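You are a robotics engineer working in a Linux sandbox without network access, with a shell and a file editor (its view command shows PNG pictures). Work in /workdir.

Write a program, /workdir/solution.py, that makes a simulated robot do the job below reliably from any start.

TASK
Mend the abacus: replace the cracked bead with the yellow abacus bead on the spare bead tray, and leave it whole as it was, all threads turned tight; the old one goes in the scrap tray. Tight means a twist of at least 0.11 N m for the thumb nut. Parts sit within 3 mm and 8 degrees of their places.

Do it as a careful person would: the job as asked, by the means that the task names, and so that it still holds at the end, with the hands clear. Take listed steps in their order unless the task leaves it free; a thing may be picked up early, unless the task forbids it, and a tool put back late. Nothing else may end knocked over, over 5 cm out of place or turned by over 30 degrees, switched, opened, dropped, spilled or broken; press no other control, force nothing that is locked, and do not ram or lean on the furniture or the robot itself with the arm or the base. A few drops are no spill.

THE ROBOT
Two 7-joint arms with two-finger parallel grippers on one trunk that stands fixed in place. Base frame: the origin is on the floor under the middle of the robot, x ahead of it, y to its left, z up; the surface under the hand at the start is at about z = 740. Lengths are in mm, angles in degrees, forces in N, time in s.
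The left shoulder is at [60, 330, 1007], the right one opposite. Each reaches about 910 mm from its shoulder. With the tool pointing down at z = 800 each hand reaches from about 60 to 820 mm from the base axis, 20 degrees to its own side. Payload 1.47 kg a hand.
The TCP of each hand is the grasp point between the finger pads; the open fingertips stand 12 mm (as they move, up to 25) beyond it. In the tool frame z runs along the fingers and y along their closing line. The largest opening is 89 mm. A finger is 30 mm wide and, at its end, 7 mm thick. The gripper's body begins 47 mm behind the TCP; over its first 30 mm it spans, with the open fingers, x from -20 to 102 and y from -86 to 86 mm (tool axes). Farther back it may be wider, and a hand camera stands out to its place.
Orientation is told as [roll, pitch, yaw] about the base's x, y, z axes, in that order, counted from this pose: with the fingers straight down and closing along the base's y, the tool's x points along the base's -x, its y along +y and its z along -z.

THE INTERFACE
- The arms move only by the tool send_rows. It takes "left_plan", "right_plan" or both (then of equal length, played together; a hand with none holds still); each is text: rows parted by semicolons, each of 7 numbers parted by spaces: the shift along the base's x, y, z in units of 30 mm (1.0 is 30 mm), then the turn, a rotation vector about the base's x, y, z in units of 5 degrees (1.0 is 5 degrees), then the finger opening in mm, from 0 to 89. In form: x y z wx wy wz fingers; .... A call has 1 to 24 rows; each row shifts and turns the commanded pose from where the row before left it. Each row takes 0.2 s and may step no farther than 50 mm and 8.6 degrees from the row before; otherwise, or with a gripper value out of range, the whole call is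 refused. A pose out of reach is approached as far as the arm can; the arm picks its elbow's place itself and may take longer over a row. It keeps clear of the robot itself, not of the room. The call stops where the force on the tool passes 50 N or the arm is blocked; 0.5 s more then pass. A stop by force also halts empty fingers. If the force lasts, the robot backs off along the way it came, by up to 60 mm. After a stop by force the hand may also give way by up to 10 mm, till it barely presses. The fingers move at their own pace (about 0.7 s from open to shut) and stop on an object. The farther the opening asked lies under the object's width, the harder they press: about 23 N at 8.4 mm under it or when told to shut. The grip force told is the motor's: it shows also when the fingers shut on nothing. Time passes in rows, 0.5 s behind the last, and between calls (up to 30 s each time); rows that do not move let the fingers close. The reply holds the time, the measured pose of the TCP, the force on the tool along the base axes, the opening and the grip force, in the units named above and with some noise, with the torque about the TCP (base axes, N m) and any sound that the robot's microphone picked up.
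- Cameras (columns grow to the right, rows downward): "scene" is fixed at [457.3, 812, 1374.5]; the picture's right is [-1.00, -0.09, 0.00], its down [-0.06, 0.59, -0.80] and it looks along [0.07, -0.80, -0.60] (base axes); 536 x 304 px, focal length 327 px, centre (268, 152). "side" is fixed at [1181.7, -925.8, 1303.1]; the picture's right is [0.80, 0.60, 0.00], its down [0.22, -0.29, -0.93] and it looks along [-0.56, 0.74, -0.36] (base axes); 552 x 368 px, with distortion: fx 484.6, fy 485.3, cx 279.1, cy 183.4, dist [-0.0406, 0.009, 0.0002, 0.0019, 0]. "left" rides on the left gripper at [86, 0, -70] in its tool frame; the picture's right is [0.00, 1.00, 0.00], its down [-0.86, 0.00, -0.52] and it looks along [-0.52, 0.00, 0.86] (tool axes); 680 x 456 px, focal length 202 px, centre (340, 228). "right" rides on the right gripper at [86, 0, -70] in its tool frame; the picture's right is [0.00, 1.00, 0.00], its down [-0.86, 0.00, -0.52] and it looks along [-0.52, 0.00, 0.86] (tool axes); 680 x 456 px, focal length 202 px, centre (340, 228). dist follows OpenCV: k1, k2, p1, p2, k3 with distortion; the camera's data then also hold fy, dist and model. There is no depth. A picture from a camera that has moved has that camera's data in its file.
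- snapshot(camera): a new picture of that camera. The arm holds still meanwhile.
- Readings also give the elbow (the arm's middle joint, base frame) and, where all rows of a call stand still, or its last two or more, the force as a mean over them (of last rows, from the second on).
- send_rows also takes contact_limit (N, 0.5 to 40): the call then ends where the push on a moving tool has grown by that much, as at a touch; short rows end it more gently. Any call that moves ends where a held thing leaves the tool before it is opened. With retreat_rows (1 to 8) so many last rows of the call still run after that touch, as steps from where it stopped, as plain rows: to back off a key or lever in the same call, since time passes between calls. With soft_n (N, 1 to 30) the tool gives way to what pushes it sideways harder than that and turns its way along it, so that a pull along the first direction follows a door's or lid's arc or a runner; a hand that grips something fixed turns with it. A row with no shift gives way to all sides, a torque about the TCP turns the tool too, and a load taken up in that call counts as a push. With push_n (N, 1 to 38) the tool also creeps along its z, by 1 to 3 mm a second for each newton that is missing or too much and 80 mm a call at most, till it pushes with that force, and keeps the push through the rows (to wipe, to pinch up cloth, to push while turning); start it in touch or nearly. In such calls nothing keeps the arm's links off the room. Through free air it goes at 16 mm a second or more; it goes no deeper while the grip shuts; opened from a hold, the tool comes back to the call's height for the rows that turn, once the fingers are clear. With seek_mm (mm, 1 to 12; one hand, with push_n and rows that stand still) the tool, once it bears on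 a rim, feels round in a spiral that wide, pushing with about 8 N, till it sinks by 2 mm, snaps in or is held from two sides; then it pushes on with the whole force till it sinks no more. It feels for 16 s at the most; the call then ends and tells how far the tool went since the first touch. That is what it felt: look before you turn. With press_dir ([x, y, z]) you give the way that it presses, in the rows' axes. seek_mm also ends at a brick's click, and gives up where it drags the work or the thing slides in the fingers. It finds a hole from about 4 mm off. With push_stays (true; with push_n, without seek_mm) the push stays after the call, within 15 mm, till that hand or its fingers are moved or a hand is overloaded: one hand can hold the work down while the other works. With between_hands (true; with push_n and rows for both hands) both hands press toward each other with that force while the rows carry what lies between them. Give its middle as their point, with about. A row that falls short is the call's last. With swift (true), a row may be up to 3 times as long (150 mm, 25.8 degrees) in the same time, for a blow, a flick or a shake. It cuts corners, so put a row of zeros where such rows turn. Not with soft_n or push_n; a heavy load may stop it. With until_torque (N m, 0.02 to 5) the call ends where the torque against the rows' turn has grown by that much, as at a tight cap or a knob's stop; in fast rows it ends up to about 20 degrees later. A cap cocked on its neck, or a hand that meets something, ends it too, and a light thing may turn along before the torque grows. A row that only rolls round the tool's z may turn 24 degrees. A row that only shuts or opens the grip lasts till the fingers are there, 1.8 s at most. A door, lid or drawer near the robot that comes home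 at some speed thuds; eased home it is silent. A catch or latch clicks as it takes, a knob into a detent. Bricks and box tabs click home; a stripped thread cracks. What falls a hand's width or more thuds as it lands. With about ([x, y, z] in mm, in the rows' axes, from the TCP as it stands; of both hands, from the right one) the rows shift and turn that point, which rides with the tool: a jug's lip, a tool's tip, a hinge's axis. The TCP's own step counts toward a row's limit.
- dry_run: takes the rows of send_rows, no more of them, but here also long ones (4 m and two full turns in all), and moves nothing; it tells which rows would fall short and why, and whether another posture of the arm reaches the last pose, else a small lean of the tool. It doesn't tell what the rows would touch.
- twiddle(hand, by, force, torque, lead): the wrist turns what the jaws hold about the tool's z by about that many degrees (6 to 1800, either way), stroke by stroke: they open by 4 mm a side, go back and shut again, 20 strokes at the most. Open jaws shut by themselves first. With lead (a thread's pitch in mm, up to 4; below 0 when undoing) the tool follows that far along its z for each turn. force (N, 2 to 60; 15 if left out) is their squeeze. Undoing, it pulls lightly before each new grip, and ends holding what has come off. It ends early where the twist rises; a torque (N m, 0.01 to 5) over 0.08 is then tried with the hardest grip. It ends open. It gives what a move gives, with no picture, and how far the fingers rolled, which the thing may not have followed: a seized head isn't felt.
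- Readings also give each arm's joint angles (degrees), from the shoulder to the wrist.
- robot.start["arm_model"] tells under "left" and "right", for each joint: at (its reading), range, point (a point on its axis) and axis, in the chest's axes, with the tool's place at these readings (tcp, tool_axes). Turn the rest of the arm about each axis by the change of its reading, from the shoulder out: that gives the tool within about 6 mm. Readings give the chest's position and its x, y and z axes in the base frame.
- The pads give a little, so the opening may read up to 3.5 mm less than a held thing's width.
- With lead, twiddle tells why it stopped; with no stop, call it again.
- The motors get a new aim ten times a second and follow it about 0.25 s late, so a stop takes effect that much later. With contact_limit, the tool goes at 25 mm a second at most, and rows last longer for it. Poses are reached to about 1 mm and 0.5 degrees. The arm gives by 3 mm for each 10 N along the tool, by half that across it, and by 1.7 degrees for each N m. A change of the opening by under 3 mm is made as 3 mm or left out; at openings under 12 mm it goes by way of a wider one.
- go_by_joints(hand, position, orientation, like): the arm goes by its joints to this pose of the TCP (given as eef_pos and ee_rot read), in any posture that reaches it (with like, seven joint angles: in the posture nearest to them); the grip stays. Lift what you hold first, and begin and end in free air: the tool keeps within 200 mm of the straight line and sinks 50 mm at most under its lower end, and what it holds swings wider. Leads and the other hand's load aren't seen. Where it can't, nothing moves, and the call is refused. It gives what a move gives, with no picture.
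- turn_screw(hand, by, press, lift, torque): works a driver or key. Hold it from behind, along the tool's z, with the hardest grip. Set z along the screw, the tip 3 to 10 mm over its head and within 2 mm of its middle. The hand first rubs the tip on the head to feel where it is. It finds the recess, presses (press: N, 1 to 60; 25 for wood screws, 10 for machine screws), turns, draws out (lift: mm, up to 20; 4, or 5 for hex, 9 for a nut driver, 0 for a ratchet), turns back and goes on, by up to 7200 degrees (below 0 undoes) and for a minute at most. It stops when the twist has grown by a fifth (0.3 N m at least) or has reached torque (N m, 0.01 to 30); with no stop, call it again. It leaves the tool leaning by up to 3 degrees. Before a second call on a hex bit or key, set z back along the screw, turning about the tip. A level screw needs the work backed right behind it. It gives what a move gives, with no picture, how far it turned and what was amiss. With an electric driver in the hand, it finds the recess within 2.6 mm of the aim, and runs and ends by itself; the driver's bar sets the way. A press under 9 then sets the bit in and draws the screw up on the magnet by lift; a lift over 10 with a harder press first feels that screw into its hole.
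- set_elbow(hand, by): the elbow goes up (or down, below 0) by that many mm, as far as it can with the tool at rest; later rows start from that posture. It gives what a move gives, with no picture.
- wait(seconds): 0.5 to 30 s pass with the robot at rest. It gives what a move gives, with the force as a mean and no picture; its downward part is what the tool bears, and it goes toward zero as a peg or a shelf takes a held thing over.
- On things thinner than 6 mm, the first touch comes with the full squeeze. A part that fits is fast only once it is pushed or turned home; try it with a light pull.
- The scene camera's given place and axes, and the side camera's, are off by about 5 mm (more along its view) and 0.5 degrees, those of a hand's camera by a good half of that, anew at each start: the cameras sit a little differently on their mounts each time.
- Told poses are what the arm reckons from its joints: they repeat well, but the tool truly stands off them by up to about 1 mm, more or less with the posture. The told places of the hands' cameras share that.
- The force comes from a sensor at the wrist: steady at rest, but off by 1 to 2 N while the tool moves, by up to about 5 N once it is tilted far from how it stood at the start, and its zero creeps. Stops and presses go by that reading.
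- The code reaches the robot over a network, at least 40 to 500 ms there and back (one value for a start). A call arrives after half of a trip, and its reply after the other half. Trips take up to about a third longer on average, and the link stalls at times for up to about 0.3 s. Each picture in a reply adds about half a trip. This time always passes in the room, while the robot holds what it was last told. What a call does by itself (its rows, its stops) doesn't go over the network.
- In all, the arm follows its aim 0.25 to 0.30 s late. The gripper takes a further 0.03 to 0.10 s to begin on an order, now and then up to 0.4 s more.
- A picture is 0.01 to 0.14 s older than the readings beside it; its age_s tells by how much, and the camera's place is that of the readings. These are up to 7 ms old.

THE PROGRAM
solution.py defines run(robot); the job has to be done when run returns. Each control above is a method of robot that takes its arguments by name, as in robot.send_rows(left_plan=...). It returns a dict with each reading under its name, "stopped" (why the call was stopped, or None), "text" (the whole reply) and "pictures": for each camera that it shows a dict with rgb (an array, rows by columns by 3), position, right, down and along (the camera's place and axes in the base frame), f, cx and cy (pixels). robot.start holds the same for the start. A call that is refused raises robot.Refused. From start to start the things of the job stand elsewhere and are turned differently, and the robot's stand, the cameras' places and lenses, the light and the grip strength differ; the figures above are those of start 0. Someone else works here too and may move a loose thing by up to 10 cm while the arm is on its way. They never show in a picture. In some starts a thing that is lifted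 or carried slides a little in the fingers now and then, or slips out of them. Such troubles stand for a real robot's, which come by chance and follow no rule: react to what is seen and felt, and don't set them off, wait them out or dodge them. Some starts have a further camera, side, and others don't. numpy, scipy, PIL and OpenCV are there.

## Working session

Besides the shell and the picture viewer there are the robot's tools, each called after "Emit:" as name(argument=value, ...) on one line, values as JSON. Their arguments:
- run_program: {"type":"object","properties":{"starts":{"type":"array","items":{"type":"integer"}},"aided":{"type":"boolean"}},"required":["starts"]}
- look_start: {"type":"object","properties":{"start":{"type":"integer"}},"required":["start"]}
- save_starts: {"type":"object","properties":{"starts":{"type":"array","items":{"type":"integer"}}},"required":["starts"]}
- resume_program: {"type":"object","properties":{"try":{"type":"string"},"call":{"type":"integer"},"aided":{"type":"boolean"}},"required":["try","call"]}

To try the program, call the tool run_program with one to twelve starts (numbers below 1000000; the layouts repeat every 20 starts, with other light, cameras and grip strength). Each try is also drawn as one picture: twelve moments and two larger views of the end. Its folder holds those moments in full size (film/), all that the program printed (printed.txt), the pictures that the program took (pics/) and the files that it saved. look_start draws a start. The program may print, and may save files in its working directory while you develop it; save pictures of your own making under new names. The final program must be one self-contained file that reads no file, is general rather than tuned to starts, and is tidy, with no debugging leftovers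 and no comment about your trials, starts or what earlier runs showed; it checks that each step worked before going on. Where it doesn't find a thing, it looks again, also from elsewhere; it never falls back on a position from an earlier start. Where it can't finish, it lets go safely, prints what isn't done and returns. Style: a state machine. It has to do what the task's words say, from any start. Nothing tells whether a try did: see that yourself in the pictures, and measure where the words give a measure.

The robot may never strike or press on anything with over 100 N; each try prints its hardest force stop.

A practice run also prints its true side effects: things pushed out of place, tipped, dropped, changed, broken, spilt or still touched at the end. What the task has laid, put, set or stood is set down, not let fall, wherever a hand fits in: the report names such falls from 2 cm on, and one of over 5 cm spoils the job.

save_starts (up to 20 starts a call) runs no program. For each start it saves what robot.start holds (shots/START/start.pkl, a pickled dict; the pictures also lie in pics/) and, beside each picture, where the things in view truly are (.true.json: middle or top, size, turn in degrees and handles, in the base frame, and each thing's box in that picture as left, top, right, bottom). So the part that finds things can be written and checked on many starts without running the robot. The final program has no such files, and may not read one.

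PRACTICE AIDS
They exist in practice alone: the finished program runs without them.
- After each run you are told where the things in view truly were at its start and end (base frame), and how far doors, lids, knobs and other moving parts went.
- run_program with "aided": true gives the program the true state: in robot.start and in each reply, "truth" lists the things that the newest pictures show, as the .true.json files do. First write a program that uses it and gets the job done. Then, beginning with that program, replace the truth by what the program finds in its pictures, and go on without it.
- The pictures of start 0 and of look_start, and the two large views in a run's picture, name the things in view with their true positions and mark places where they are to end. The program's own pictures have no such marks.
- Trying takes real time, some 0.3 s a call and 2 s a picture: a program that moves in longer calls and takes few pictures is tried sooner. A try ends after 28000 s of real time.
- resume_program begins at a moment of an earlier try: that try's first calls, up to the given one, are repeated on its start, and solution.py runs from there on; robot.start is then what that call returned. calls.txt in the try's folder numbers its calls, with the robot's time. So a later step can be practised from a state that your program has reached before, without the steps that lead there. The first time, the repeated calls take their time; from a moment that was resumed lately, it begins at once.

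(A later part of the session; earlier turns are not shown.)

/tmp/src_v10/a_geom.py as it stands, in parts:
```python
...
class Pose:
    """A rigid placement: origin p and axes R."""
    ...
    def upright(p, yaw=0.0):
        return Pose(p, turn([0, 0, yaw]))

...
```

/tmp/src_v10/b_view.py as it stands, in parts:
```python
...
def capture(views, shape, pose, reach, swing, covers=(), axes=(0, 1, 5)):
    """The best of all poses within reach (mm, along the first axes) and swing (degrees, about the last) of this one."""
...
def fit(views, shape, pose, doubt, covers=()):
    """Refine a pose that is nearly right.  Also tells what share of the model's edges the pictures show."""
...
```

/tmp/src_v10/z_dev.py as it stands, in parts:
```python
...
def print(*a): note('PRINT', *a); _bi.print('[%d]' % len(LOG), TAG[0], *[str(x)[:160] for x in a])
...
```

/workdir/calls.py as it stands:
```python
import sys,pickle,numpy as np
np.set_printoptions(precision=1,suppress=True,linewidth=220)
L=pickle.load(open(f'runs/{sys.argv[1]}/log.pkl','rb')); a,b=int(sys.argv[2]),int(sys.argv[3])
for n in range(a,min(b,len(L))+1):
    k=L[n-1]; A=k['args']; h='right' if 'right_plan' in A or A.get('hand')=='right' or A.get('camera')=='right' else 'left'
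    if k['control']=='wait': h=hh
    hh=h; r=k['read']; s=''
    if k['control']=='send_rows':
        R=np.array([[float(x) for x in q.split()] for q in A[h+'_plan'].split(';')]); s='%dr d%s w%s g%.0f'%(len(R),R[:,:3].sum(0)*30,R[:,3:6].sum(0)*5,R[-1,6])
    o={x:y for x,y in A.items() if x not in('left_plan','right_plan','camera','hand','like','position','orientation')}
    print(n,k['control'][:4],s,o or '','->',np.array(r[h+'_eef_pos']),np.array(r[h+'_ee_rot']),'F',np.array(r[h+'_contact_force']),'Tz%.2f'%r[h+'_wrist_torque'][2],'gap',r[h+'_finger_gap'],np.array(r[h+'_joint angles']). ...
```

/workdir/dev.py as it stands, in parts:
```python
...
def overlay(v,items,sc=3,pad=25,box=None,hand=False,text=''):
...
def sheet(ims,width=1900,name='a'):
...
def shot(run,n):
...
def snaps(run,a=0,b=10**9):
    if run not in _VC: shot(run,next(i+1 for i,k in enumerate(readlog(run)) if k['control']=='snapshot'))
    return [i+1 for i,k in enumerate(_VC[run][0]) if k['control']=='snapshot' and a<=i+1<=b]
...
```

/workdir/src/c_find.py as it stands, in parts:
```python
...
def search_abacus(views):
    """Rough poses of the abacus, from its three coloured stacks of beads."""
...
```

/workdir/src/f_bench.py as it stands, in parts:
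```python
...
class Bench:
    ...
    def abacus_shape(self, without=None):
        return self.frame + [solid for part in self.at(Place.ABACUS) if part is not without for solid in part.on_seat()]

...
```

View /workdir/v/a.png

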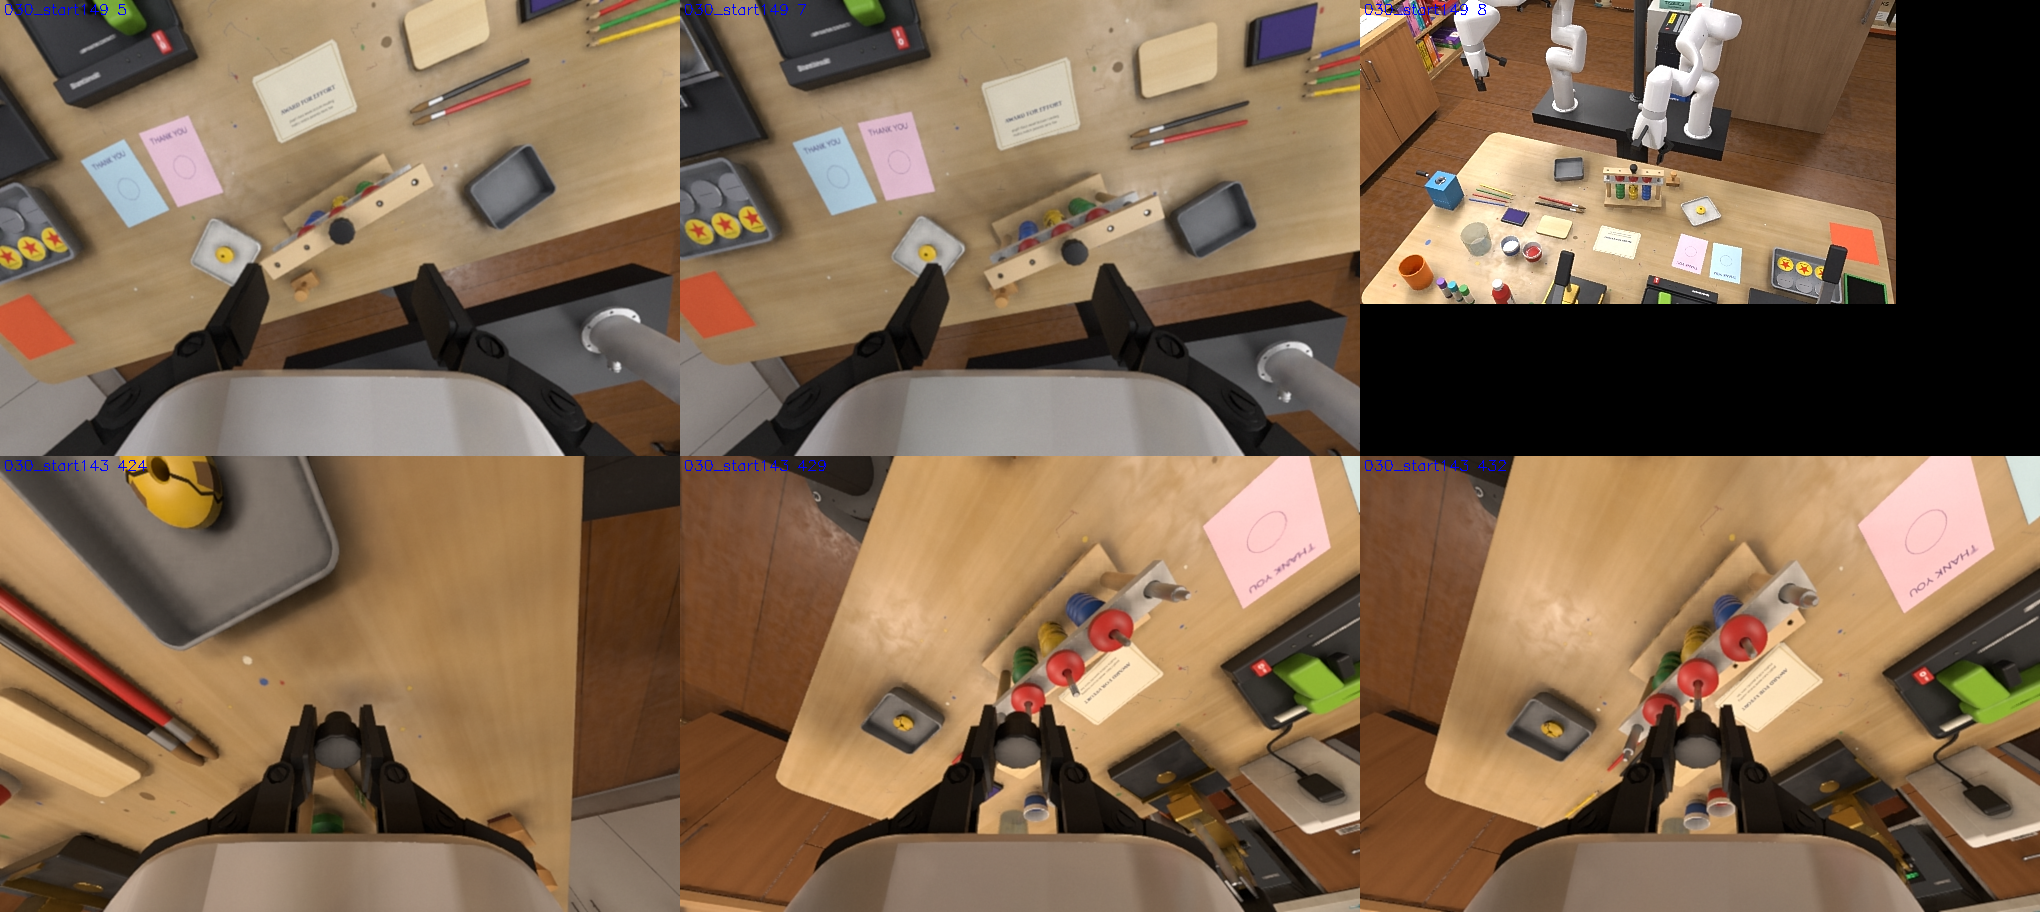

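```bash
cd /workdir && cat > t37.py <<'E'
from dev import *
import dev
run='030_start149'; T=Pose.upright([543,162,740],13)
ims=[]
for n in snaps(run,0,40):
    v,b=shot(run,n)
    if v.tool is None: print(n,'scene',[(r.p[:2],round(r.yaw)) for r in search_abacus([v])]); continue
    p=T
    for reach,swing in [(25,7),(6,2)]: p=capture([v],b.abacus_shape(),p,reach,swing)
    p,s=fit([v],b.abacus_shape(),p,(5,5,1,0,0,3))
    print(n,v.tool.p,'from truth:',p.p,'%.1f s%.2f'%(p.yaw,s))
    if len(ims)<3: ims.append(overlay(v,[(b.abacus_shape(),p)],3))
sheet(ims)
E
python3 t37.py; python3 calls.py 030_start149 1 12 | cut -c1-200;  awk -F'[][ ]' '$2>=105 && $2<=135' runs/030_start143/notes.txt | cut -c1-150
```

```text
5 [ 539.6  164.5 1040.3] from truth: [542.41 162.78 739.69] 13.0 s0.54
7 [ 575.2  215.6 1039.3] from truth: [543.37 163.25 739.59] 13.0 s0.58
8 scene [(array([560., 165.]), 10)]
9 [ 575.2  215.6 1039.3] from truth: [543.44 163.08 739.6 ] 13.0 s0.58
11 [ 554.7  164.1 1039.9] from truth: [542.63 162.63 739.69] 13.0 s0.50
13 [ 450.5 -170.3 1059.5] from truth: [540.32 155.13 739.79] 12.8 s0.70
14 scene [(array([560., 165.]), 10)]
16 [ 534.8  160.1 1040.1] from truth: [541.98 162.71 739.69] 13.0 s0.56
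18 [ 595.8  170.2 1039.3] from truth: [543.76 162.14 739.59] 13.0 s0.58
20 [ 409.7  120.5 1059.6] from truth: [539.41 160.59 739.73] 13.0 s0.68
21 scene [(array([560., 165.]), 10)]
23 [ 535.2  160.3 1039.7] from truth: [542.24 162.29 739.73] 13.0 s0.54
25 [ 595.4  175.6 1039.6] from truth: [543.68 162.48 739.57] 13.0 s0.58
27 [ 430.2  380.6 1060.2] from truth: [540.94 164.3  739.81] 13.0 s0.66
28 scene [(array([560., 165.]), 10)]
30 [ 560.1  164.7 1039.8] from truth: [542.97 162.6  739.67] 13.0 s0.54
32 [ 410.2  599.6 1059.3] from truth: [540.92 167.13 739.86] 12.9 s0.69
33 scene [(array([560., 165.]), 10)]
37 [ 560.1  163.3 1038.8] from truth: [542.86 162.66 739.68] 13.0 s0.54
38 scene [(array([560., 165.]), 10)]
39 [ 560.1  163.3 1038.8] from truth: [542.89 162.56 739.7 ] 13.0 s0.53
1 send 14r d[ -70.5 -454.2  -64.3] w[  0.    0.  -67.3] g89  -> [ 390.6 -499.8 1069.7] [  0.2   0.1 -67.2] F [-0.4  0.3  0. ] Tz-0.02 gap 88.7  
2 send 1r d[0. 0. 9.] w[0. 0. 0.] g89  -> [ 379.7  264.5 1070. ] [0. 0. 0.] F [ 0.   0.3 -0.1] Tz-0.01 gap 88.7  
3 go_b   -> [ 511.9  175.2 1070.3] [  0.1  -0.1 161. ] F [0.3 0.  0.3] Tz0.00 gap 88.7  
4 send 2r d[ 28.1 -10.2 -30.3] w[ -4.8 -14.3   0. ] g89  -> [ 539.6  164.5 1040.3] [ -0.1  14.9 161. ] F [0.3 0.1 0.1] Tz-0.01 gap 88.7  
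5 snap   -> [ 539.6  164.5 1040.3] [ -0.1  14.9 161. ] F [0.3 0.1 0.1] Tz-0.01 gap 88.7  
6 send 2r d[35.1 50.1 -0.1] w[-0.  -0.   6.4] g89  -> [ 575.2  215.6 1039.3] [  0.   14.9 167.6] F [ 0.1 -0.1  0. ] Tz0.00 gap 88.7  
7 snap   -> [ 575.2  215.6 1039.3] [  0.   14.9 167.6] F [ 0.1 -0.1  0. ] Tz0.00 gap 88.7  
8 snap   -> [ 575.2  215.6 1039.3] [  0.   14.9 167.6] F [ 0.1 -0.1  0. ] Tz0.00 gap 88.7  
9 snap   -> [ 575.2  215.6 1039.3] [  0.   14.9 167.6] F [ 0.1 -0.1  0. ] Tz0.00 gap 88.7  
10 send 2r d[-20.1 -50.2   0.2] w[-0.  -0.  -5.9] g89  -> [ 554.7  164.1 1039.9] [ -0.2  14.9 161.3] F [0.4 0.1 0. ] Tz-0.01 gap 88.7  
11 snap   -> [ 554.7  164.1 1039.9] [ -0.2  14.9 161.3] F [0.4 0.1 0. ] Tz-0.01 gap 88.7  
12 send 11r d[-104.9 -334.7   20. ] w[ -4.7  -8.8 -17.9] g89  -> [ 450.5 -170.3 1059.5] [ -0.2  25.1 143.6] F [ 0.5 -0.1  0.4] Tz-0.01 gap 88.7  
[106 189s]    measure_abacus True [684.4 113.7 738.9] -3.7 s0.93
[108 192s]    feel False to [684.4 113.7 922.9] at [684.9 113.4 922.8] F[-0.3 -0.2  0.3]
[109 192s]    measure_abacus True [684.2 113.8 738.5] -3.6 s0.89
[111 196s]    feel False to [684.4 113.7 954.5] at [684.6 114.1 954.5] F[-0.2 -0.3 -0.4]
[112 196s]    measure_held [-0.7 -0.4 25.7] [-0.1 -0.1 -0.2] bite 11 s0.97
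[112 196s] == park:top rail left wall 813
[113 198s] PRINT park: the part slipped out of the fingers
[113 198s] == recover:top rail left wall 817
[114 199s] == locate:top rail left wall 818
[115 199s]    measure_abacus True [684.4 113.5 739.3] -3.5 s0.93
[115 199s]    height_over_seat ('top rail', None)
[117 202s]    measure_abacus True [684.6 113.6 739.4] -3.6 s0.89
[117 202s]    height_over_seat ('top rail', None)
[119 205s]    measure_abacus True [684.7 113.6 739.7] -3.6 s0.92
[119 205s]    height_over_seat ('top rail', -6.5)
[121 209s]    measure_abacus True [683.6 113.2 739.4] -3.7 s0.89
[121 209s]    height_over_seat ('top rail', None)
[124 213s]    refine top rail [758.1 112.7 740. ] 174.9 s1.00
[124 213s]    refine top rail [753.6  62.7 740. ] 174.8 s0.67
[124 213s]    refine top rail [762.6 163.  740. ] 174.9 s0.67
[124 213s]    refine top rail [749.4  18.9 740. ] 174.5 s0.63
[124 213s]    refine top rail [766.4 204.7 740. ] 174.9 s0.58
[124 213s]    refine top rail [766.4 205.4 740. ] 174.9 s0.58
[124 213s]    refine top rail [762.6 162.8 740. ] 174.9 s0.65
[124 213s] == take_off:first red bead left wall 839
[128 220s]    measure_abacus True [684.4 113.9 739.2] -3.5 s0.94
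[130 224s]    feel False to [687.5 163.8 929.7] at [687.3 164.1 929.3] F[-0.4 -0.1  0.2]
[131 224s]    measure_abacus True [684.5 114.2 739. ] -3.5 s0.91
[133 228s]    feel False to [687.6 164.1 884.5] at [687.8 164.2 884.1] F[-0.2 -0.2  0.1]
[134 228s]    measure_abacus True [684.5 114.2 739. ] -3.6 s0.81
```

View /workdir/v/a.png

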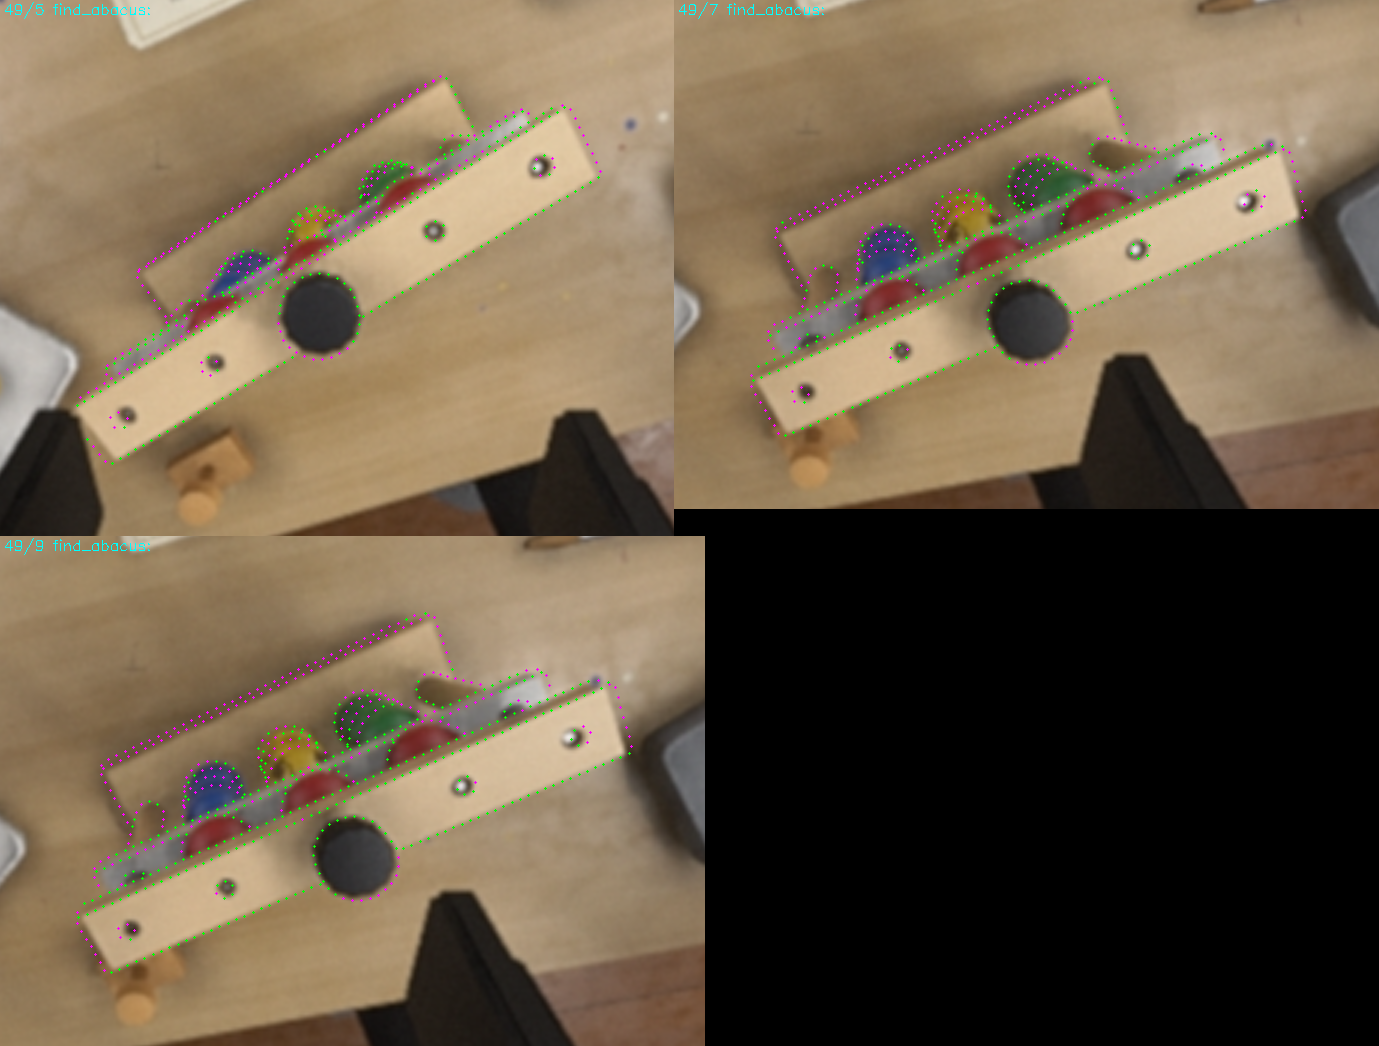

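```bash
cd /workdir && ls && wc -l src/*.py && diff -r src /tmp/src_v10 && echo same
```

```text
calls.py
dev.py
e1.py
e2.py
e3.py
e4.py
e5.py
e6.py
e7.py
ed.py
held.py
lib0.py
m1.py
mk.sh
mont.py
ortho.py
pics
runs
shots
shots.py
solution.py
src
start0
summ.py
t1.py
t10.py
t11.py
t12.py
t13.py
t14.py
t15.py
t16.py
t17.py
t18.py
t19.py
t2.py
t20.py
t21.py
t22.py
t23.py
t24.py
t25.py
t26.py
t27.py
t28.py
t29.py
t3.py
t30.py
t31.py
t32.py
t33.py
t34.py
t35.py
t36.py
t37.py
t4.py
t5.py
t6.py
t7.py
t8.py
t9.py
v
x0.py
x1.py
x2.py
x3.py
  194 src/a_geom.py
  274 src/b_view.py
  190 src/c_find.py
  135 src/d_parts.py
  252 src/e_arm.py
  166 src/f_bench.py
   76 src/g_plan.py
  667 src/h_job.py
   65 src/z_dev.py
 2019 total
same
```

```bash
cd /workdir && cat src/h_job.py
```

```text
# ---------------------------------------------------------------- the job

class State(Enum):
    (PLAN, FIND_ABACUS, SURVEY, FETCH_CLOSER, UNSCREW, TAKE_OFF, PARK, PERCH, SCRAP, LOCATE, PICK_UP, STAND_UP,
     PUT_ON, SCREW_DOWN, PUT_BACK, CHECK, RECOVER, GIVE_UP, DONE) = range(19)


STROKE = 2 * WRIST_RANGE
MOST_STROKES = 14
THREAD_ANGLE = 360 * THREAD_LENGTH
TIGHT_TWIST = 0.18
LEAST_BITE = 6.5
TOPPLED_TILTS, TIPPING_TILT = (-12.0, 0.0, 25.0), 60.0
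ATTEMPTS = 7


class Job:
    """The state machine.  Each state is the method of its name and returns the next; a Setback leads to RECOVER."""

    def __init__(self, robot):
        self.link = Link(robot)
        self.arms = [Arm(self.link, side) for side in SHOULDERS]
        self.bench = Bench()
        self.start_views = [View(picture) for picture in robot.start['pictures'].values()]
        self.arm = self.part = None
        self.abacus_lost = True
        self.undone = 0.0          # how far the nut is turned back from its seat
        self.tight = True
        self.fetched = np.zeros(3)
        self.visits = Counter()
        self.attempt = 0           # how often the present state has been entered for the present part

    def run(self):
        state = State.PLAN
        while state is not State.DONE:
            self.visits[state, self.part] += 1
            self.attempt = self.visits[state, self.part]
            if state is not State.PLAN and self.attempt > ATTEMPTS * (3 if state is State.RECOVER else 1):
                state = State.GIVE_UP
            try:
                state = getattr(self, state.name.lower())()
            except Setback as setback:
                self.note(state, setback)
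                state = State.RECOVER

    def note(self, state, setback):
        print(f'{state.name.lower()}: {setback}')
        if isinstance(setback, Slipped) and self.bench.held:
            self.lose(self.bench.held)

    # ------------------------------------------------------------ states

    def plan(self):
        """Choose the next step from where the parts are."""
        bench = self.bench
        self.part = bench.held
        if self.abacus_lost:
            return State.FIND_ABACUS
        if self.part and self.part.lean:
            return State.STAND_UP
        if self.part and bench.cracked.place is not Place.ABACUS and self.delivers(self.arm, self.part):
            return State.SCRAP if self.part is bench.cracked else State.PUT_ON
        if self.part:
            fresh = self.part in bench.reds and self.visits[State.PERCH, self.part] < 2
            return State.PERCH if fresh else State.PARK
        if bench.scrap_tray is None or bench.spare.pose is None:
            return State.SURVEY
        if bench.at(Place.UNKNOWN):
            self.part = bench.at(Place.UNKNOWN)[0]
            return State.LOCATE
        if bench.cracked.place is Place.ABACUS:
            self.part = bench.at(Place.ABACUS)[0]
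            if self.part is not bench.nut:
                return State.TAKE_OFF
            return State.UNSCREW if any(map(self.serves_all, self.arms)) else State.FETCH_CLOSER
        for self.part in [bench.cracked, bench.spare] + bench.upper_parts[::-1]:
            if self.part.place is Place.TABLE:
                return State.PICK_UP
        if not self.tight:
            return State.SCREW_DOWN
        return State.PUT_BACK if self.fetched.any() else State.CHECK

    def find_abacus(self):
        """Go and look closely wherever the abacus may be; a held bar would hide it from straight above."""
        self.take_over(self.arm or self.arms[0])
        arm = self.arm
        for rough in self.abacus_guesses():
            if self.start_views:
                arm.square_up(rough.p)
                self.start_views = None
            facing = arm.facing(rough.p)
            aside = 110 * arm.outward * towards(facing + 90) * isinstance(self.bench.held, Bar)
            if self.bench.measure_abacus(arm.look_from(at_height(rough.p + aside, 1040), facing, 15), rough):
                self.abacus_lost = False
                return State.PLAN
        raise Setback('the abacus is not to be seen')

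    def survey(self):
        """Chart the table, and find the scrap tray and the spare bead."""
        for arm in self.arms:
            if self.use(arm):
                self.look_around()
            if self.bench.scrap_tray is not None and self.bench.spare.pose is not None:
                return State.PLAN
        raise Setback(f'the {"scrap tray" if self.bench.scrap_tray is None else "spare bead"} is not to be seen')

    def fetch_closer(self):
        """Bring an abacus that stands too far off within reach."""
        ends = np.array([part.tcp(self.bench.seat(part, CLEAR_OF_RODS), 0) for part in self.bench.upper_parts])

        def cost_of(shifts):
            stretch = np.max([spare_reach(arm.side, ends + shifts[:, None]).min(axis=1) for arm in self.arms], axis=0)
            return np.where(stretch > REACH_MARGIN + 8, np.linalg.norm(shifts, axis=1), np.inf)

        shift = free_shift(self.bench, cost_of)
        if shift is None:
            raise Setback('there is no room for the abacus within reach')
        self.carry_abacus(shift)
        return State.PLAN

    def put_back(self):
        shift = free_shift(self.bench, lambda shifts: np.linalg.norm(shifts + self.fetched, axis=1))
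        if shift is not None and np.linalg.norm(shift) > 5:
            self.carry_abacus(-self.fetched if np.linalg.norm(shift + self.fetched) < 8 else shift)
        self.fetched = np.zeros(3)
        return State.PLAN

    def unscrew(self):
        nut = self.bench.nut
        self.use(self.choose(self.serves_all))
        arm = self.arm
        self.keep_spots()
        self.grip_on_abacus(nut, arm.facing(self.bench.abacus.p) - WRIST_RANGE)
        self.tight, resting, strokes = False, arm.pose.p, 0
        while not (self.undone > THREAD_ANGLE / 2 and self.nut_lifts()):
            if strokes == MOST_STROKES:
                raise Setback('the nut does not come off')
            if strokes:
                self.regrip_nut(-STROKE)
            guard = {'until_torque': 0.08} if self.undone == THREAD_ANGLE else {}
            if arm.roll(STROKE, push_n=3, **guard):
                raise Setback('the hand was stopped while undoing the nut')
            self.wind_nut(STROKE)
            arm.relax()
            resting, strokes = arm.pose.p, strokes + 1
        self.lift_off(nut, Pose.upright(self.bench.seat(nut), arm.heading - 90), resting)
        return State.PLAN

    def take_off(self):
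        bench, part = self.bench, self.part
        fitting = self.serves_all if part in bench.upper_parts else lambda arm: self.delivers(arm, part)
        self.use(self.choose(lambda arm: self.serves(arm, part), fitting))
        self.grip_on_abacus(part, seat_heading(bench, self.arm, part))
        part.turn = min(part.turns, key=lambda angle: abs(wrap(self.arm.heading - bench.abacus.yaw - angle)))
        self.lift_off(part, Pose.upright(bench.seat(part), self.arm.heading - 90), self.arm.pose.p)
        self.check_bite(part, bench.seat(part), Place.ABACUS)
        return State.PLAN

    def park(self):
        """Set the held part down on free table: to keep it, or to pass it to the other arm."""
        bench, part, arm = self.bench, self.part, self.arm
        passing = bench.cracked.place is not Place.ABACUS and not self.delivers(arm, part)
        arms = [arm] + [other for other in self.arms if passing and other is not arm and self.attempt <= ATTEMPTS]
        for _ in range(4):
            if part.spot is None or not arm.reaches(part.tcp(part.spot.p, part.spot.yaw + 90) + 60 * UP,
                                                    part.spot.yaw + 90, part.tilt):
                part.spot = self.find_spot(arms, part, bench.room(part))
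            heading = arm.unwound(part.spot.yaw + 90, part.spot.p)
            self.watch(arm.look_over(part.spot.p, heading, part.tilt))
            foot, part.spot = part.spot.p, None
            if spot_clearance(part, bench.room(part), foot[None], heading)[0] > self.least_clearance - 4:
                self.set_down(part, foot, heading)
                return State.PLAN
        raise Setback(f'no free place for the {part.name} holds good')

    def perch(self):
        """Set the held red bead on the parked rail, if that can be done."""
        bench, part, arm, rail = self.bench, self.part, self.arm, self.bench.rail
        foot = lambda: rail.pose([0, rail.stations[bench.reds.index(part)], BAR_HEIGHT])
        heading = arm.unwound(rail.pose.yaw + 90, foot())
        if abs(heading - arm.facing(foot())) < 120 and arm.reaches(part.tcp(foot(), heading) + 60 * UP):
            view = self.watch(arm.look_over(foot(), heading, 0))
            if bench.measure_lying(rail, [view], 6):
                self.set_down(part, foot(), heading)
        return State.PLAN

    def scrap(self):
        bench, part = self.bench, self.part
        self.find_scrap_tray()
        heading = self.scrap_heading(self.arm)
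        if heading is None:
            return State.PLAN
        self.set_down(part, bench.scrap_tray + TRAY_FLOOR * UP, heading)
        self.check_scrap()
        return State.PLAN

    def locate(self):
        """Look for a part that is not where it was: on its seat, round the last place known, then everywhere."""
        bench, part = self.bench, self.part
        vacant, part.lean = part is not bench.cracked or bench.spare.place is not Place.ABACUS, 0
        if vacant and apart(part.pose.p, bench.seat(part)) < 120 and self.seated(part):
            part.place = Place.ABACUS
            return State.PLAN
        self.arm.fingers(89)
        for view in self.views_of(part.pose.p):
            if bench.sight(part, view, view.camera.p, 1.2 * (view.camera.p[2] - TABLE), fallen=True):
                return State.PLAN
        raise Setback(f'the {part.name} is not to be seen')

    def pick_up(self):
        """Take a part from the table, with the fingers as far down as they go."""
        bench, part = self.bench, self.part

        def heading_of(arm, least=-np.inf):
            room = bench.room(part, tray=part.pose.p if part is bench.spare else None)
            return table_heading(arm, part, part.pose, room, least)

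        for part.toppled_tilt in TOPPLED_TILTS:
            if any(heading_of(arm) is not None for arm in self.arms):
                break
        else:
            part.place = Place.UNKNOWN
            raise Setback(f'the {part.name} lies out of reach')
        self.use(self.choose(lambda arm: heading_of(arm) is not None,
                             lambda arm: self.attempt < 3 or heading_of(arm, 5) is not None,
                             lambda arm: self.delivers(arm, part)))
        arm = self.arm
        arm.fingers(part.opening)
        aside = (0, 45, -45)[(self.attempt - 1) % 3] * towards(heading_of(arm) + 90)
        overview = arm.look_over(part.pose.p + aside, heading_of(arm), part.tilt)
        if not bench.sight(part, overview, part.pose.p, 125):
            part.place = Place.UNKNOWN
            raise Setback(f'the {part.name} is no longer there')
        bench.chart(overview)
        heading, yaw = heading_of(arm), part.pose.yaw
        if heading is None:
            raise Setback(f'the {part.name} lies out of reach')
        grip = lambda up: (part.tcp(part.pose.p, heading) + up * UP, heading + wrap(part.pose.yaw - yaw), part.tilt)
        arm.travel(*grip(60))
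        close_view, lean = arm.look(), part.lean
        if self.visits[State.LOCATE, part] and bench.sight(part, close_view, part.pose.p, 45, fallen=True):
            if max(abs(part.lean - lean), abs(wrap(part.pose.yaw - yaw))) > 30:
                raise Setback(f'the {part.name} lies otherwise than it seemed')
        self.look_at_lying(part, [overview, close_view], 8)
        arm.move(*grip(42))
        if arm.slide(grip(9)[0]):
            arm.feel(grip(-6)[0], step=2.0)
        if arm.pose.p[2] > part.level + part.shoulder + fingertip(part.width) - LEAST_BITE + abs(part.tilt) / 10:
            raise Setback(f'the fingers met something above the {part.name}')
        arm.move(arm.aim.p + (fingertip(part.width) - fingertip(part.opening) + 0.8) * UP)
        self.look_at_lying(part, [arm.look()], 3)
        arm.grasp(part.width)
        self.hold(part, Pose.upright(part.pose.p, arm.heading - 90), arm.pose.p)
        arm.move(arm.aim.p + 35 * UP, step=12)
        self.check_bite(part, part.pose.p, Place.TABLE)
        return State.PLAN

    def stand_up(self):
        """Let go of a toppled part on the table with the hand leaning, which tips it towards upright."""
        part, arm, tipped = self.part, self.arm, copy(self.part)
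        tipped.toppled_tilt = TIPPING_TILT
        spot = self.find_spot([arm], tipped, self.bench.room(part))
        arm.travel(at_height(spot.p, TRAVEL), arm.unwound(spot.yaw + 90, spot.p), TIPPING_TILT)
        if not arm.slide(spot.p + 45 * UP) or not arm.feel(spot.p + 12 * UP, step=3.0):
            raise Setback(f'the {part.name} did not touch down')
        self.let_go(part, Place.TABLE)
        self.lose(part)
        arm.square_up(spot.p)
        self.visits[State.PICK_UP, part] = 0
        return State.PLAN

    def put_on(self):
        """Thread the held part onto its rods and let go of it on its seat.  After two misses it is taken up afresh."""
        bench, part, arm = self.bench, self.part, self.arm
        if self.attempt % 3 == 0:
            return State.PARK
        is_nut = part is bench.nut
        heading = arm.facing(bench.abacus.p) + WRIST_RANGE if is_nut else seat_heading(bench, arm, part)
        yaw = bench.abacus.yaw
        over_seat = lambda height: tool_for(part, bench.seat(part, height), heading + wrap(bench.abacus.yaw - yaw))
        point, heading_now, tilt = over_seat(CLEAR_OF_RODS + 18)
        nearer_side = heading_now + np.copysign(90, wrap(heading_now - arm.facing(point)))
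        aside = -60 * towards(heading_now) if part.tilt else 45 * towards(nearer_side)
        self.look_at_abacus(arm.look_from(point + aside, heading_now, tilt))
        arm.move(*over_seat(CLEAR_OF_RODS + 18))
        arm.move(*over_seat(CLEAR_OF_RODS - 2))
        (bench.measure_held if isinstance(part, Bar) else self.look_at_abacus)(arm.look())
        arm.move(*over_seat(CLEAR_OF_RODS - 3))
        self.lower_onto(part, over_seat(part.seat[2])[0][2])
        if is_nut:
            self.start_nut()
        self.let_go(part, Place.ABACUS)
        self.lose(part, bench.seat(part))
        if not self.seated(part):
            raise Setback(f'the {part.name} is not on its seat')
        part.place = Place.ABACUS
        return State.PLAN

    def screw_down(self):
        nut = self.bench.nut
        self.use(self.choose(lambda arm: self.serves(arm, nut)))
        arm = self.arm
        self.grip_on_abacus(nut, arm.facing(self.bench.abacus.p) + WRIST_RANGE)
        for _ in range(MOST_STROKES):
< truncated lines 307-337 >
...(self.bench.held)) < 25:
                self.let_go(self.bench.held, Place.ABACUS)
            raise Setback('the hand does not come free')
        arm.rise()
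        if arm.awkward:
            arm.square_up(arm.aim.p)
        return State.PLAN

    def give_up(self):
        bench = self.bench
        for step in (self.recover, self.set_load_down, self.recover):
            try:
                step()
            except Setback as setback:
                self.note(State.GIVE_UP, setback)
        wanted = {part: Place.SCRAP_TRAY if part is bench.cracked else Place.ABACUS for part in bench.parts}
        left = [f'the {part.name} is not in its place' for part in bench.parts if part.place is not wanted[part]]
        print('Not done:', '; '.join(left + ['the nut is not tight'] * (not self.tight)) or 'the last check')
        return State.DONE

    # ------------------------------------------------------------ which arm

    def serves(self, arm, part):
        return seat_heading(self.bench, arm, part) is not None

    def serves_all(self, arm):
        return all(self.serves(arm, part) for part in self.bench.upper_parts)

    def scrap_heading(self, arm):
        bench = self.bench
        room = bench.room(bench.cracked, bench.scrap_tray)
        return table_heading(arm, bench.cracked, Pose(bench.scrap_tray), room, least=3)

    def delivers(self, arm, part):
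        return self.scrap_heading(arm) is not None if part is self.bench.cracked else self.serves(arm, part)

    def choose(self, *needs):
        """The arm that meets the needs, the first of which is a must; the one at work if both do."""
        arm = min(self.arms, key=lambda arm: [not need(arm) for need in needs] + [arm is not self.arm])
        if not needs[0](arm):
            raise Setback('neither arm reaches there')
        return arm

    def take_over(self, arm):
        """Make that arm the one at work, with the other out of its way."""
        if arm is not self.arm:
            next(other for other in self.arms if other is not arm).rest()
            self.arm = arm
            if self.bench.abacus is not None:
                arm.square_up(self.bench.abacus.p)

    def use(self, arm):
        """Put that arm to work; the first time, its camera is calibrated and it looks round.  Tells if it was ready."""
        self.take_over(arm)
        ready = arm.calibrated
        if not ready:
            self.calibrate_camera()
            self.look_around()
        return ready

    # ------------------------------------------------------------ looking

    def calibrate_camera(self):
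        arm, bench = self.arm, self.bench
        place, facing = bench.abacus.p, arm.facing(bench.abacus.p)
        views = [arm.look_from(at_height(place, 1040), facing, 15)]
        self.abacus_lost = not bench.measure_abacus(views[0], bench.abacus)
        if self.abacus_lost:
            raise Setback('the abacus has moved')
        views += [arm.look_from(at_height(place, z), facing + swing, tilt)
                  for swing, z, tilt in ((-125, 1000, 0), (-45, 985, 35), (45, 985, 0), (125, 1000, 0))]
        found = calibrate(views, bench.abacus_shape(), bench.abacus)
        if found is None:
            raise Setback('the views of the abacus do not agree')
        (arm.mount, bench.abacus), arm.calibrated = found, True
        for view in views:
            self.take_in(view)

    def look_around(self):
        self.arm.fingers(50)
        for view in self.arm.look_around():
            self.take_in(view)

    def take_in(self, view):
        bench = self.bench
        if bench.spare.pose is None:
            bench.sight(bench.spare, view, view.camera.p, 1.1 * (view.camera.p[2] - TABLE))
        bench.sight_scrap_tray(view)
        bench.chart(view)

    def abacus_guesses(self):
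        """Where it last stood, then what searches of wide views suggest."""
        scene = lambda: View(self.link.call('snapshot', camera='scene')['pictures']['scene'])
        if self.bench.abacus is not None:
            yield self.bench.abacus
        if self.start_views:
            yield from search_abacus(self.start_views)[:2]
        yield from search_abacus([scene(), self.arm.look()])[:2]
        for view in self.arm.look_around():
            yield from search_abacus([scene(), view])[:2]

    def views_of(self, point):
        """Views of a place from several sides, then of the whole table."""
        for swing in (0, -80, 80):
            yield self.arm.look_over(point, self.arm.facing(point) + swing, 20)
        for arm in [self.arm] if self.bench.held else sorted(self.arms, key=lambda arm: arm is not self.arm):
            self.use(arm)
            yield from arm.look_around()

    def watch(self, view):
        self.bench.measure_held(view)
        self.bench.chart(view)
        return view

    def look_at_abacus(self, view):
        self.bench.measure_held(view)
        self.abacus_lost = not self.bench.measure_abacus(view)
        if self.abacus_lost:
            raise Setback('the abacus has moved')
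        return view

    def look_at_lying(self, part, views, reach):
        if not self.bench.measure_lying(part, views, reach):
            raise Setback(f'the {part.name} has moved')

    def seated(self, part, highest=None):
        """Whether the part is seen on its seat, from here or from another side."""
        arm, bench = self.arm, self.bench
        foot, heading, tilt = bench.seat(part), arm.heading, arm.tilt
        for swing, lean in ((heading - arm.facing(foot), tilt), (0, 30), (-50, 30), (50, 30)):
            heading = arm.facing(foot) + swing
            view = arm.look_from(at_height(foot, TRAVEL) - 2 * lean * towards(heading), heading, lean)
            height = bench.height_over_seat(part, self.look_at_abacus(view))
            if height is not None and -part.leeway <= height <= (highest or part.leeway):
                return True
        return False

    def find_scrap_tray(self):
        bench = self.bench
        for view in self.views_of(bench.scrap_tray):
            bench.measure_held(view)
            if bench.sight_scrap_tray(view):
                bench.chart(view)
                return view
        raise Setback('the scrap tray is not to be seen')

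    def check_scrap(self):
        bench, part = self.bench, self.bench.cracked
        view = self.find_scrap_tray()
        if not bench.sight(part, view, bench.scrap_tray, 125):
            part.place = Place.UNKNOWN
            raise Setback('the cracked bead is not to be seen in the scrap tray')
        if part.place is not Place.SCRAP_TRAY:
            raise Setback('the cracked bead lies beside the scrap tray')

    # ------------------------------------------------------------ handling

    @property
    def least_clearance(self):
        """How much free table a part needs round it; each attempt asks for less, and giving up for none."""
        return np.interp(self.attempt, (1, 2, ATTEMPTS, ATTEMPTS + 1), (8, 8, -6, -99))

    def find_spot(self, arms, part, room):
        """A place to set the part down; if the chart shows none, the table is looked over for the next attempt."""
        spot = free_spot(self.bench, arms, part, room, self.least_clearance)
        if spot is None:
            for view in self.arm.look_around():
                self.watch(view)
            raise Setback(f'there is no room to set the {part.name} down')
        return spot

    def keep_spots(self):
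        """Share the free table out among the parts before any comes off, the long ones first."""
        bench = self.bench
        for part in (bench.rail, bench.beam, bench.nut):
            if part.spot is None and part.place is Place.ABACUS:
                part.spot = self.find_spot([self.arm], part, bench.room(part))

    def grip_on_abacus(self, part, heading):
        arm, bench = self.arm, self.bench
        arm.fingers(part.seat_opening)
        yaw = bench.abacus.yaw

        def grip(height):
            return part.tcp(bench.seat(part, height), heading), heading + wrap(bench.abacus.yaw - yaw), part.tilt

        above = max(CLEAR_OF_RODS, part.seat[2] + 25)
        self.look_at_abacus(arm.look_from(grip(above + 20)[0] - 2 * part.tilt * towards(heading), heading, part.tilt))
        near = min(above, part.seat[2] + 45)
        arm.move(arm.within_reach(*grip(above)), *grip(above)[1:])
        if near < above and arm.feel(grip(near)[0]):
            raise Setback(f'the hand met something above the {part.name}')
        self.look_at_abacus(arm.look())
        arm.move(arm.within_reach(*grip(near - 2)), *grip(near)[1:])
        if not arm.slide(grip(None)[0]) and arm.pose.p[2] > grip(None)[0][2] + 2:
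            raise Setback(f'the fingers met something above the {part.name}')
        self.look_at_abacus(arm.look())
        arm.grasp(part.width)

    def hold(self, part, pose, tcp):
        """Note the part as held; it stood at pose when the TCP was at that point."""
        part.in_hand, part.place = Pose(tcp, self.arm.pose.R).inverse() * pose, Place.HAND
        part.in_hand.p[1] = 0.0

    def lose(self, part, point=None):
        pose = self.arm.pose * part.in_hand
        part.pose = Pose.upright(at_height(pose.p if point is None else point, TABLE), pose.yaw)
        part.place = Place.UNKNOWN

    def lift_off(self, part, pose, tcp):
        self.hold(part, pose, tcp)
        if not self.arm.slide(at_height(self.arm.aim.p, tcp[2] + CLEAR_OF_RODS - part.seat[2])):
            raise Setback(f'the {part.name} sticks on its rods')

    def check_bite(self, part, foot, place):
        """Look at the part just lifted from there; if it has slid far down the fingers, put it back."""
        self.bench.measure_held(self.arm.look())
        if part.bite < LEAST_BITE and self.attempt < 4:
            self.lower_onto(part, tool_for(part, foot, self.arm.heading)[0][2])
            self.let_go(part, place)
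            raise Setback(f'the {part.name} slid in the fingers')

    def let_go(self, part, place):
        arm = self.arm
        pose = arm.pose * part.in_hand
        part.pose, part.place = Pose.upright(pose.p, pose.yaw), place
        arm.fingers(part.seat_opening if place is Place.ABACUS else part.opening)
        arm.aim = Pose(arm.pose.p, arm.aim.R)
        if not arm.slide(arm.aim.p + 22 * UP):
            raise Setback(f'the fingers do not come free of the {part.name}')
        arm.rise(TABLE + CLEAR_OF_RODS + 30)

    def set_down(self, part, foot, heading):
        arm = self.arm
        point, heading, tilt = tool_for(part, foot, heading)
        arm.travel(point + 45 * UP, heading, tilt)
        if not arm.slide(at_height(point, max(point[2], TABLE + fingertip(part.width)) + 9)):
            raise Setback(f'something is in the way of the {part.name}')
        if not arm.feel(point - 14 * UP, step=2.5):
            raise Setback(f'the {part.name} did not touch down')
        self.let_go(part, Place.TABLE)
        part.pose.p[2] = foot[2]

    def set_load_down(self):
        self.part = self.bench.held
        if self.part:
            self.park()

    def lower_onto(self, part, level):
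        """Lower the held part till it rests with the TCP at about that level, slowly past the tips of the rods."""
        arm = self.arm
        above = lambda: arm.pose.p[2] - level
        for goal, step, catches in ((max(RAIL_SEAT - part.seat[2], 4), 2.0, 4), (4, 4.5, 3), (-8, 1.5, 2)):
            while above() > goal + 1.5 and arm.feel(at_height(arm.aim.p, level + goal), step=step):
                if above() < (2 if catches else 6):
                    return
                if not catches:
                    raise Setback(f'the {part.name} stopped {above():.0f} mm short')
                arm.ease_down()
                catches -= 1
        raise Setback(f'the {part.name} did not come to rest')

    def wind_nut(self, angle):
        self.undone = np.clip(self.undone + angle, 0.0, THREAD_ANGLE)
        self.bench.nut.seat[2] = NUT_SEAT + self.undone / 360

    def nut_lifts(self):
        """Whether the gripped nut follows a light pull; one that should be free is coaxed past a rub."""
        arm, resting = self.arm, self.arm.pose.p
        if not arm.feel(resting + 8 * UP, 2.5, 1.5):
            return True
        return (arm.pose.p[2] > resting[2] + 1.4 or self.undone == THREAD_ANGLE) and arm.slide(resting + 8 * UP)

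    def start_nut(self):
        """Give the nut its first turn, and make sure that the thread has caught it."""
        self.arm.roll(-STROKE, push_n=3)
        self.arm.relax()
        self.wind_nut(-STROKE)
        if self.nut_lifts():
            self.wind_nut(STROKE)
            raise Setback('the thread has not caught the nut')

    def regrip_nut(self, angle):
        """Open, turn the empty hand, and grip the nut again at its present height."""
        arm, nut = self.arm, self.bench.nut
        arm.fingers(nut.width + 11)
        if arm.roll(angle, rise=self.bench.seat(nut)[2] + nut.grip_height + 1 - arm.pose.p[2]):
            raise Setback('the open fingers met something at the nut')
        zero = arm.read('wrist_torque')[2]
        arm.grasp(nut.width)
        return zero

    def tighten(self):
        """Turn the seated nut on in small steps; tells whether the twist reached and held its mark."""
        arm = self.arm
        zero = self.regrip_nut(30 * round((arm.facing(arm.aim.p) + 30 - arm.heading) / 30) or 30)
        twist = lambda: arm.read('wrist_torque')[2] - zero
        for count in range(16):
            arm.roll(-2.0, push_n=5)
            if count == 3 and twist() < 0.05:
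                break
            if twist() > TIGHT_TWIST:
                self.link.call('wait', seconds=0.5)
                if twist() > TIGHT_TWIST - 0.03:
                    return True
        return False

    def carry_abacus(self, shift):
        """Lift the whole abacus a little by its nut and set it down shifted."""
        bench, handle = self.bench, LowBead('thumb nut', nut_shape(), 'black', 0, NUT_SEAT + 12)
        handle.width, handle.seat_opening = Nut.width, Nut.opening
        places = [bench.seat(handle, CLEAR_OF_RODS + 30) + offset for offset in (0, shift)]
        self.use(self.choose(lambda arm: all(arm.reaches(place, arm.facing(place), handle.tilt) for place in places)))
        arm = self.arm
        self.grip_on_abacus(handle, arm.facing(bench.abacus.p))
        start, before = arm.aim.p, bench.abacus
        try:
            arm.move(start + 10 * UP, step=3)
            if arm.feel(start + shift + 10 * UP, limit=4):
                raise Setback('the abacus met something')
            arm.feel(start + shift - 6 * UP, limit=5.5, step=1.5)
        finally:
            bench.abacus = before.shifted(at_height(arm.pose.p - start, 0))
            self.fetched = self.fetched + bench.abacus.p - before.p
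        arm.fingers(handle.seat_opening)
        arm.slide(arm.aim.p + 25 * UP)
        self.look_at_abacus(arm.look())


def run(robot):
    Job(robot).run()
```

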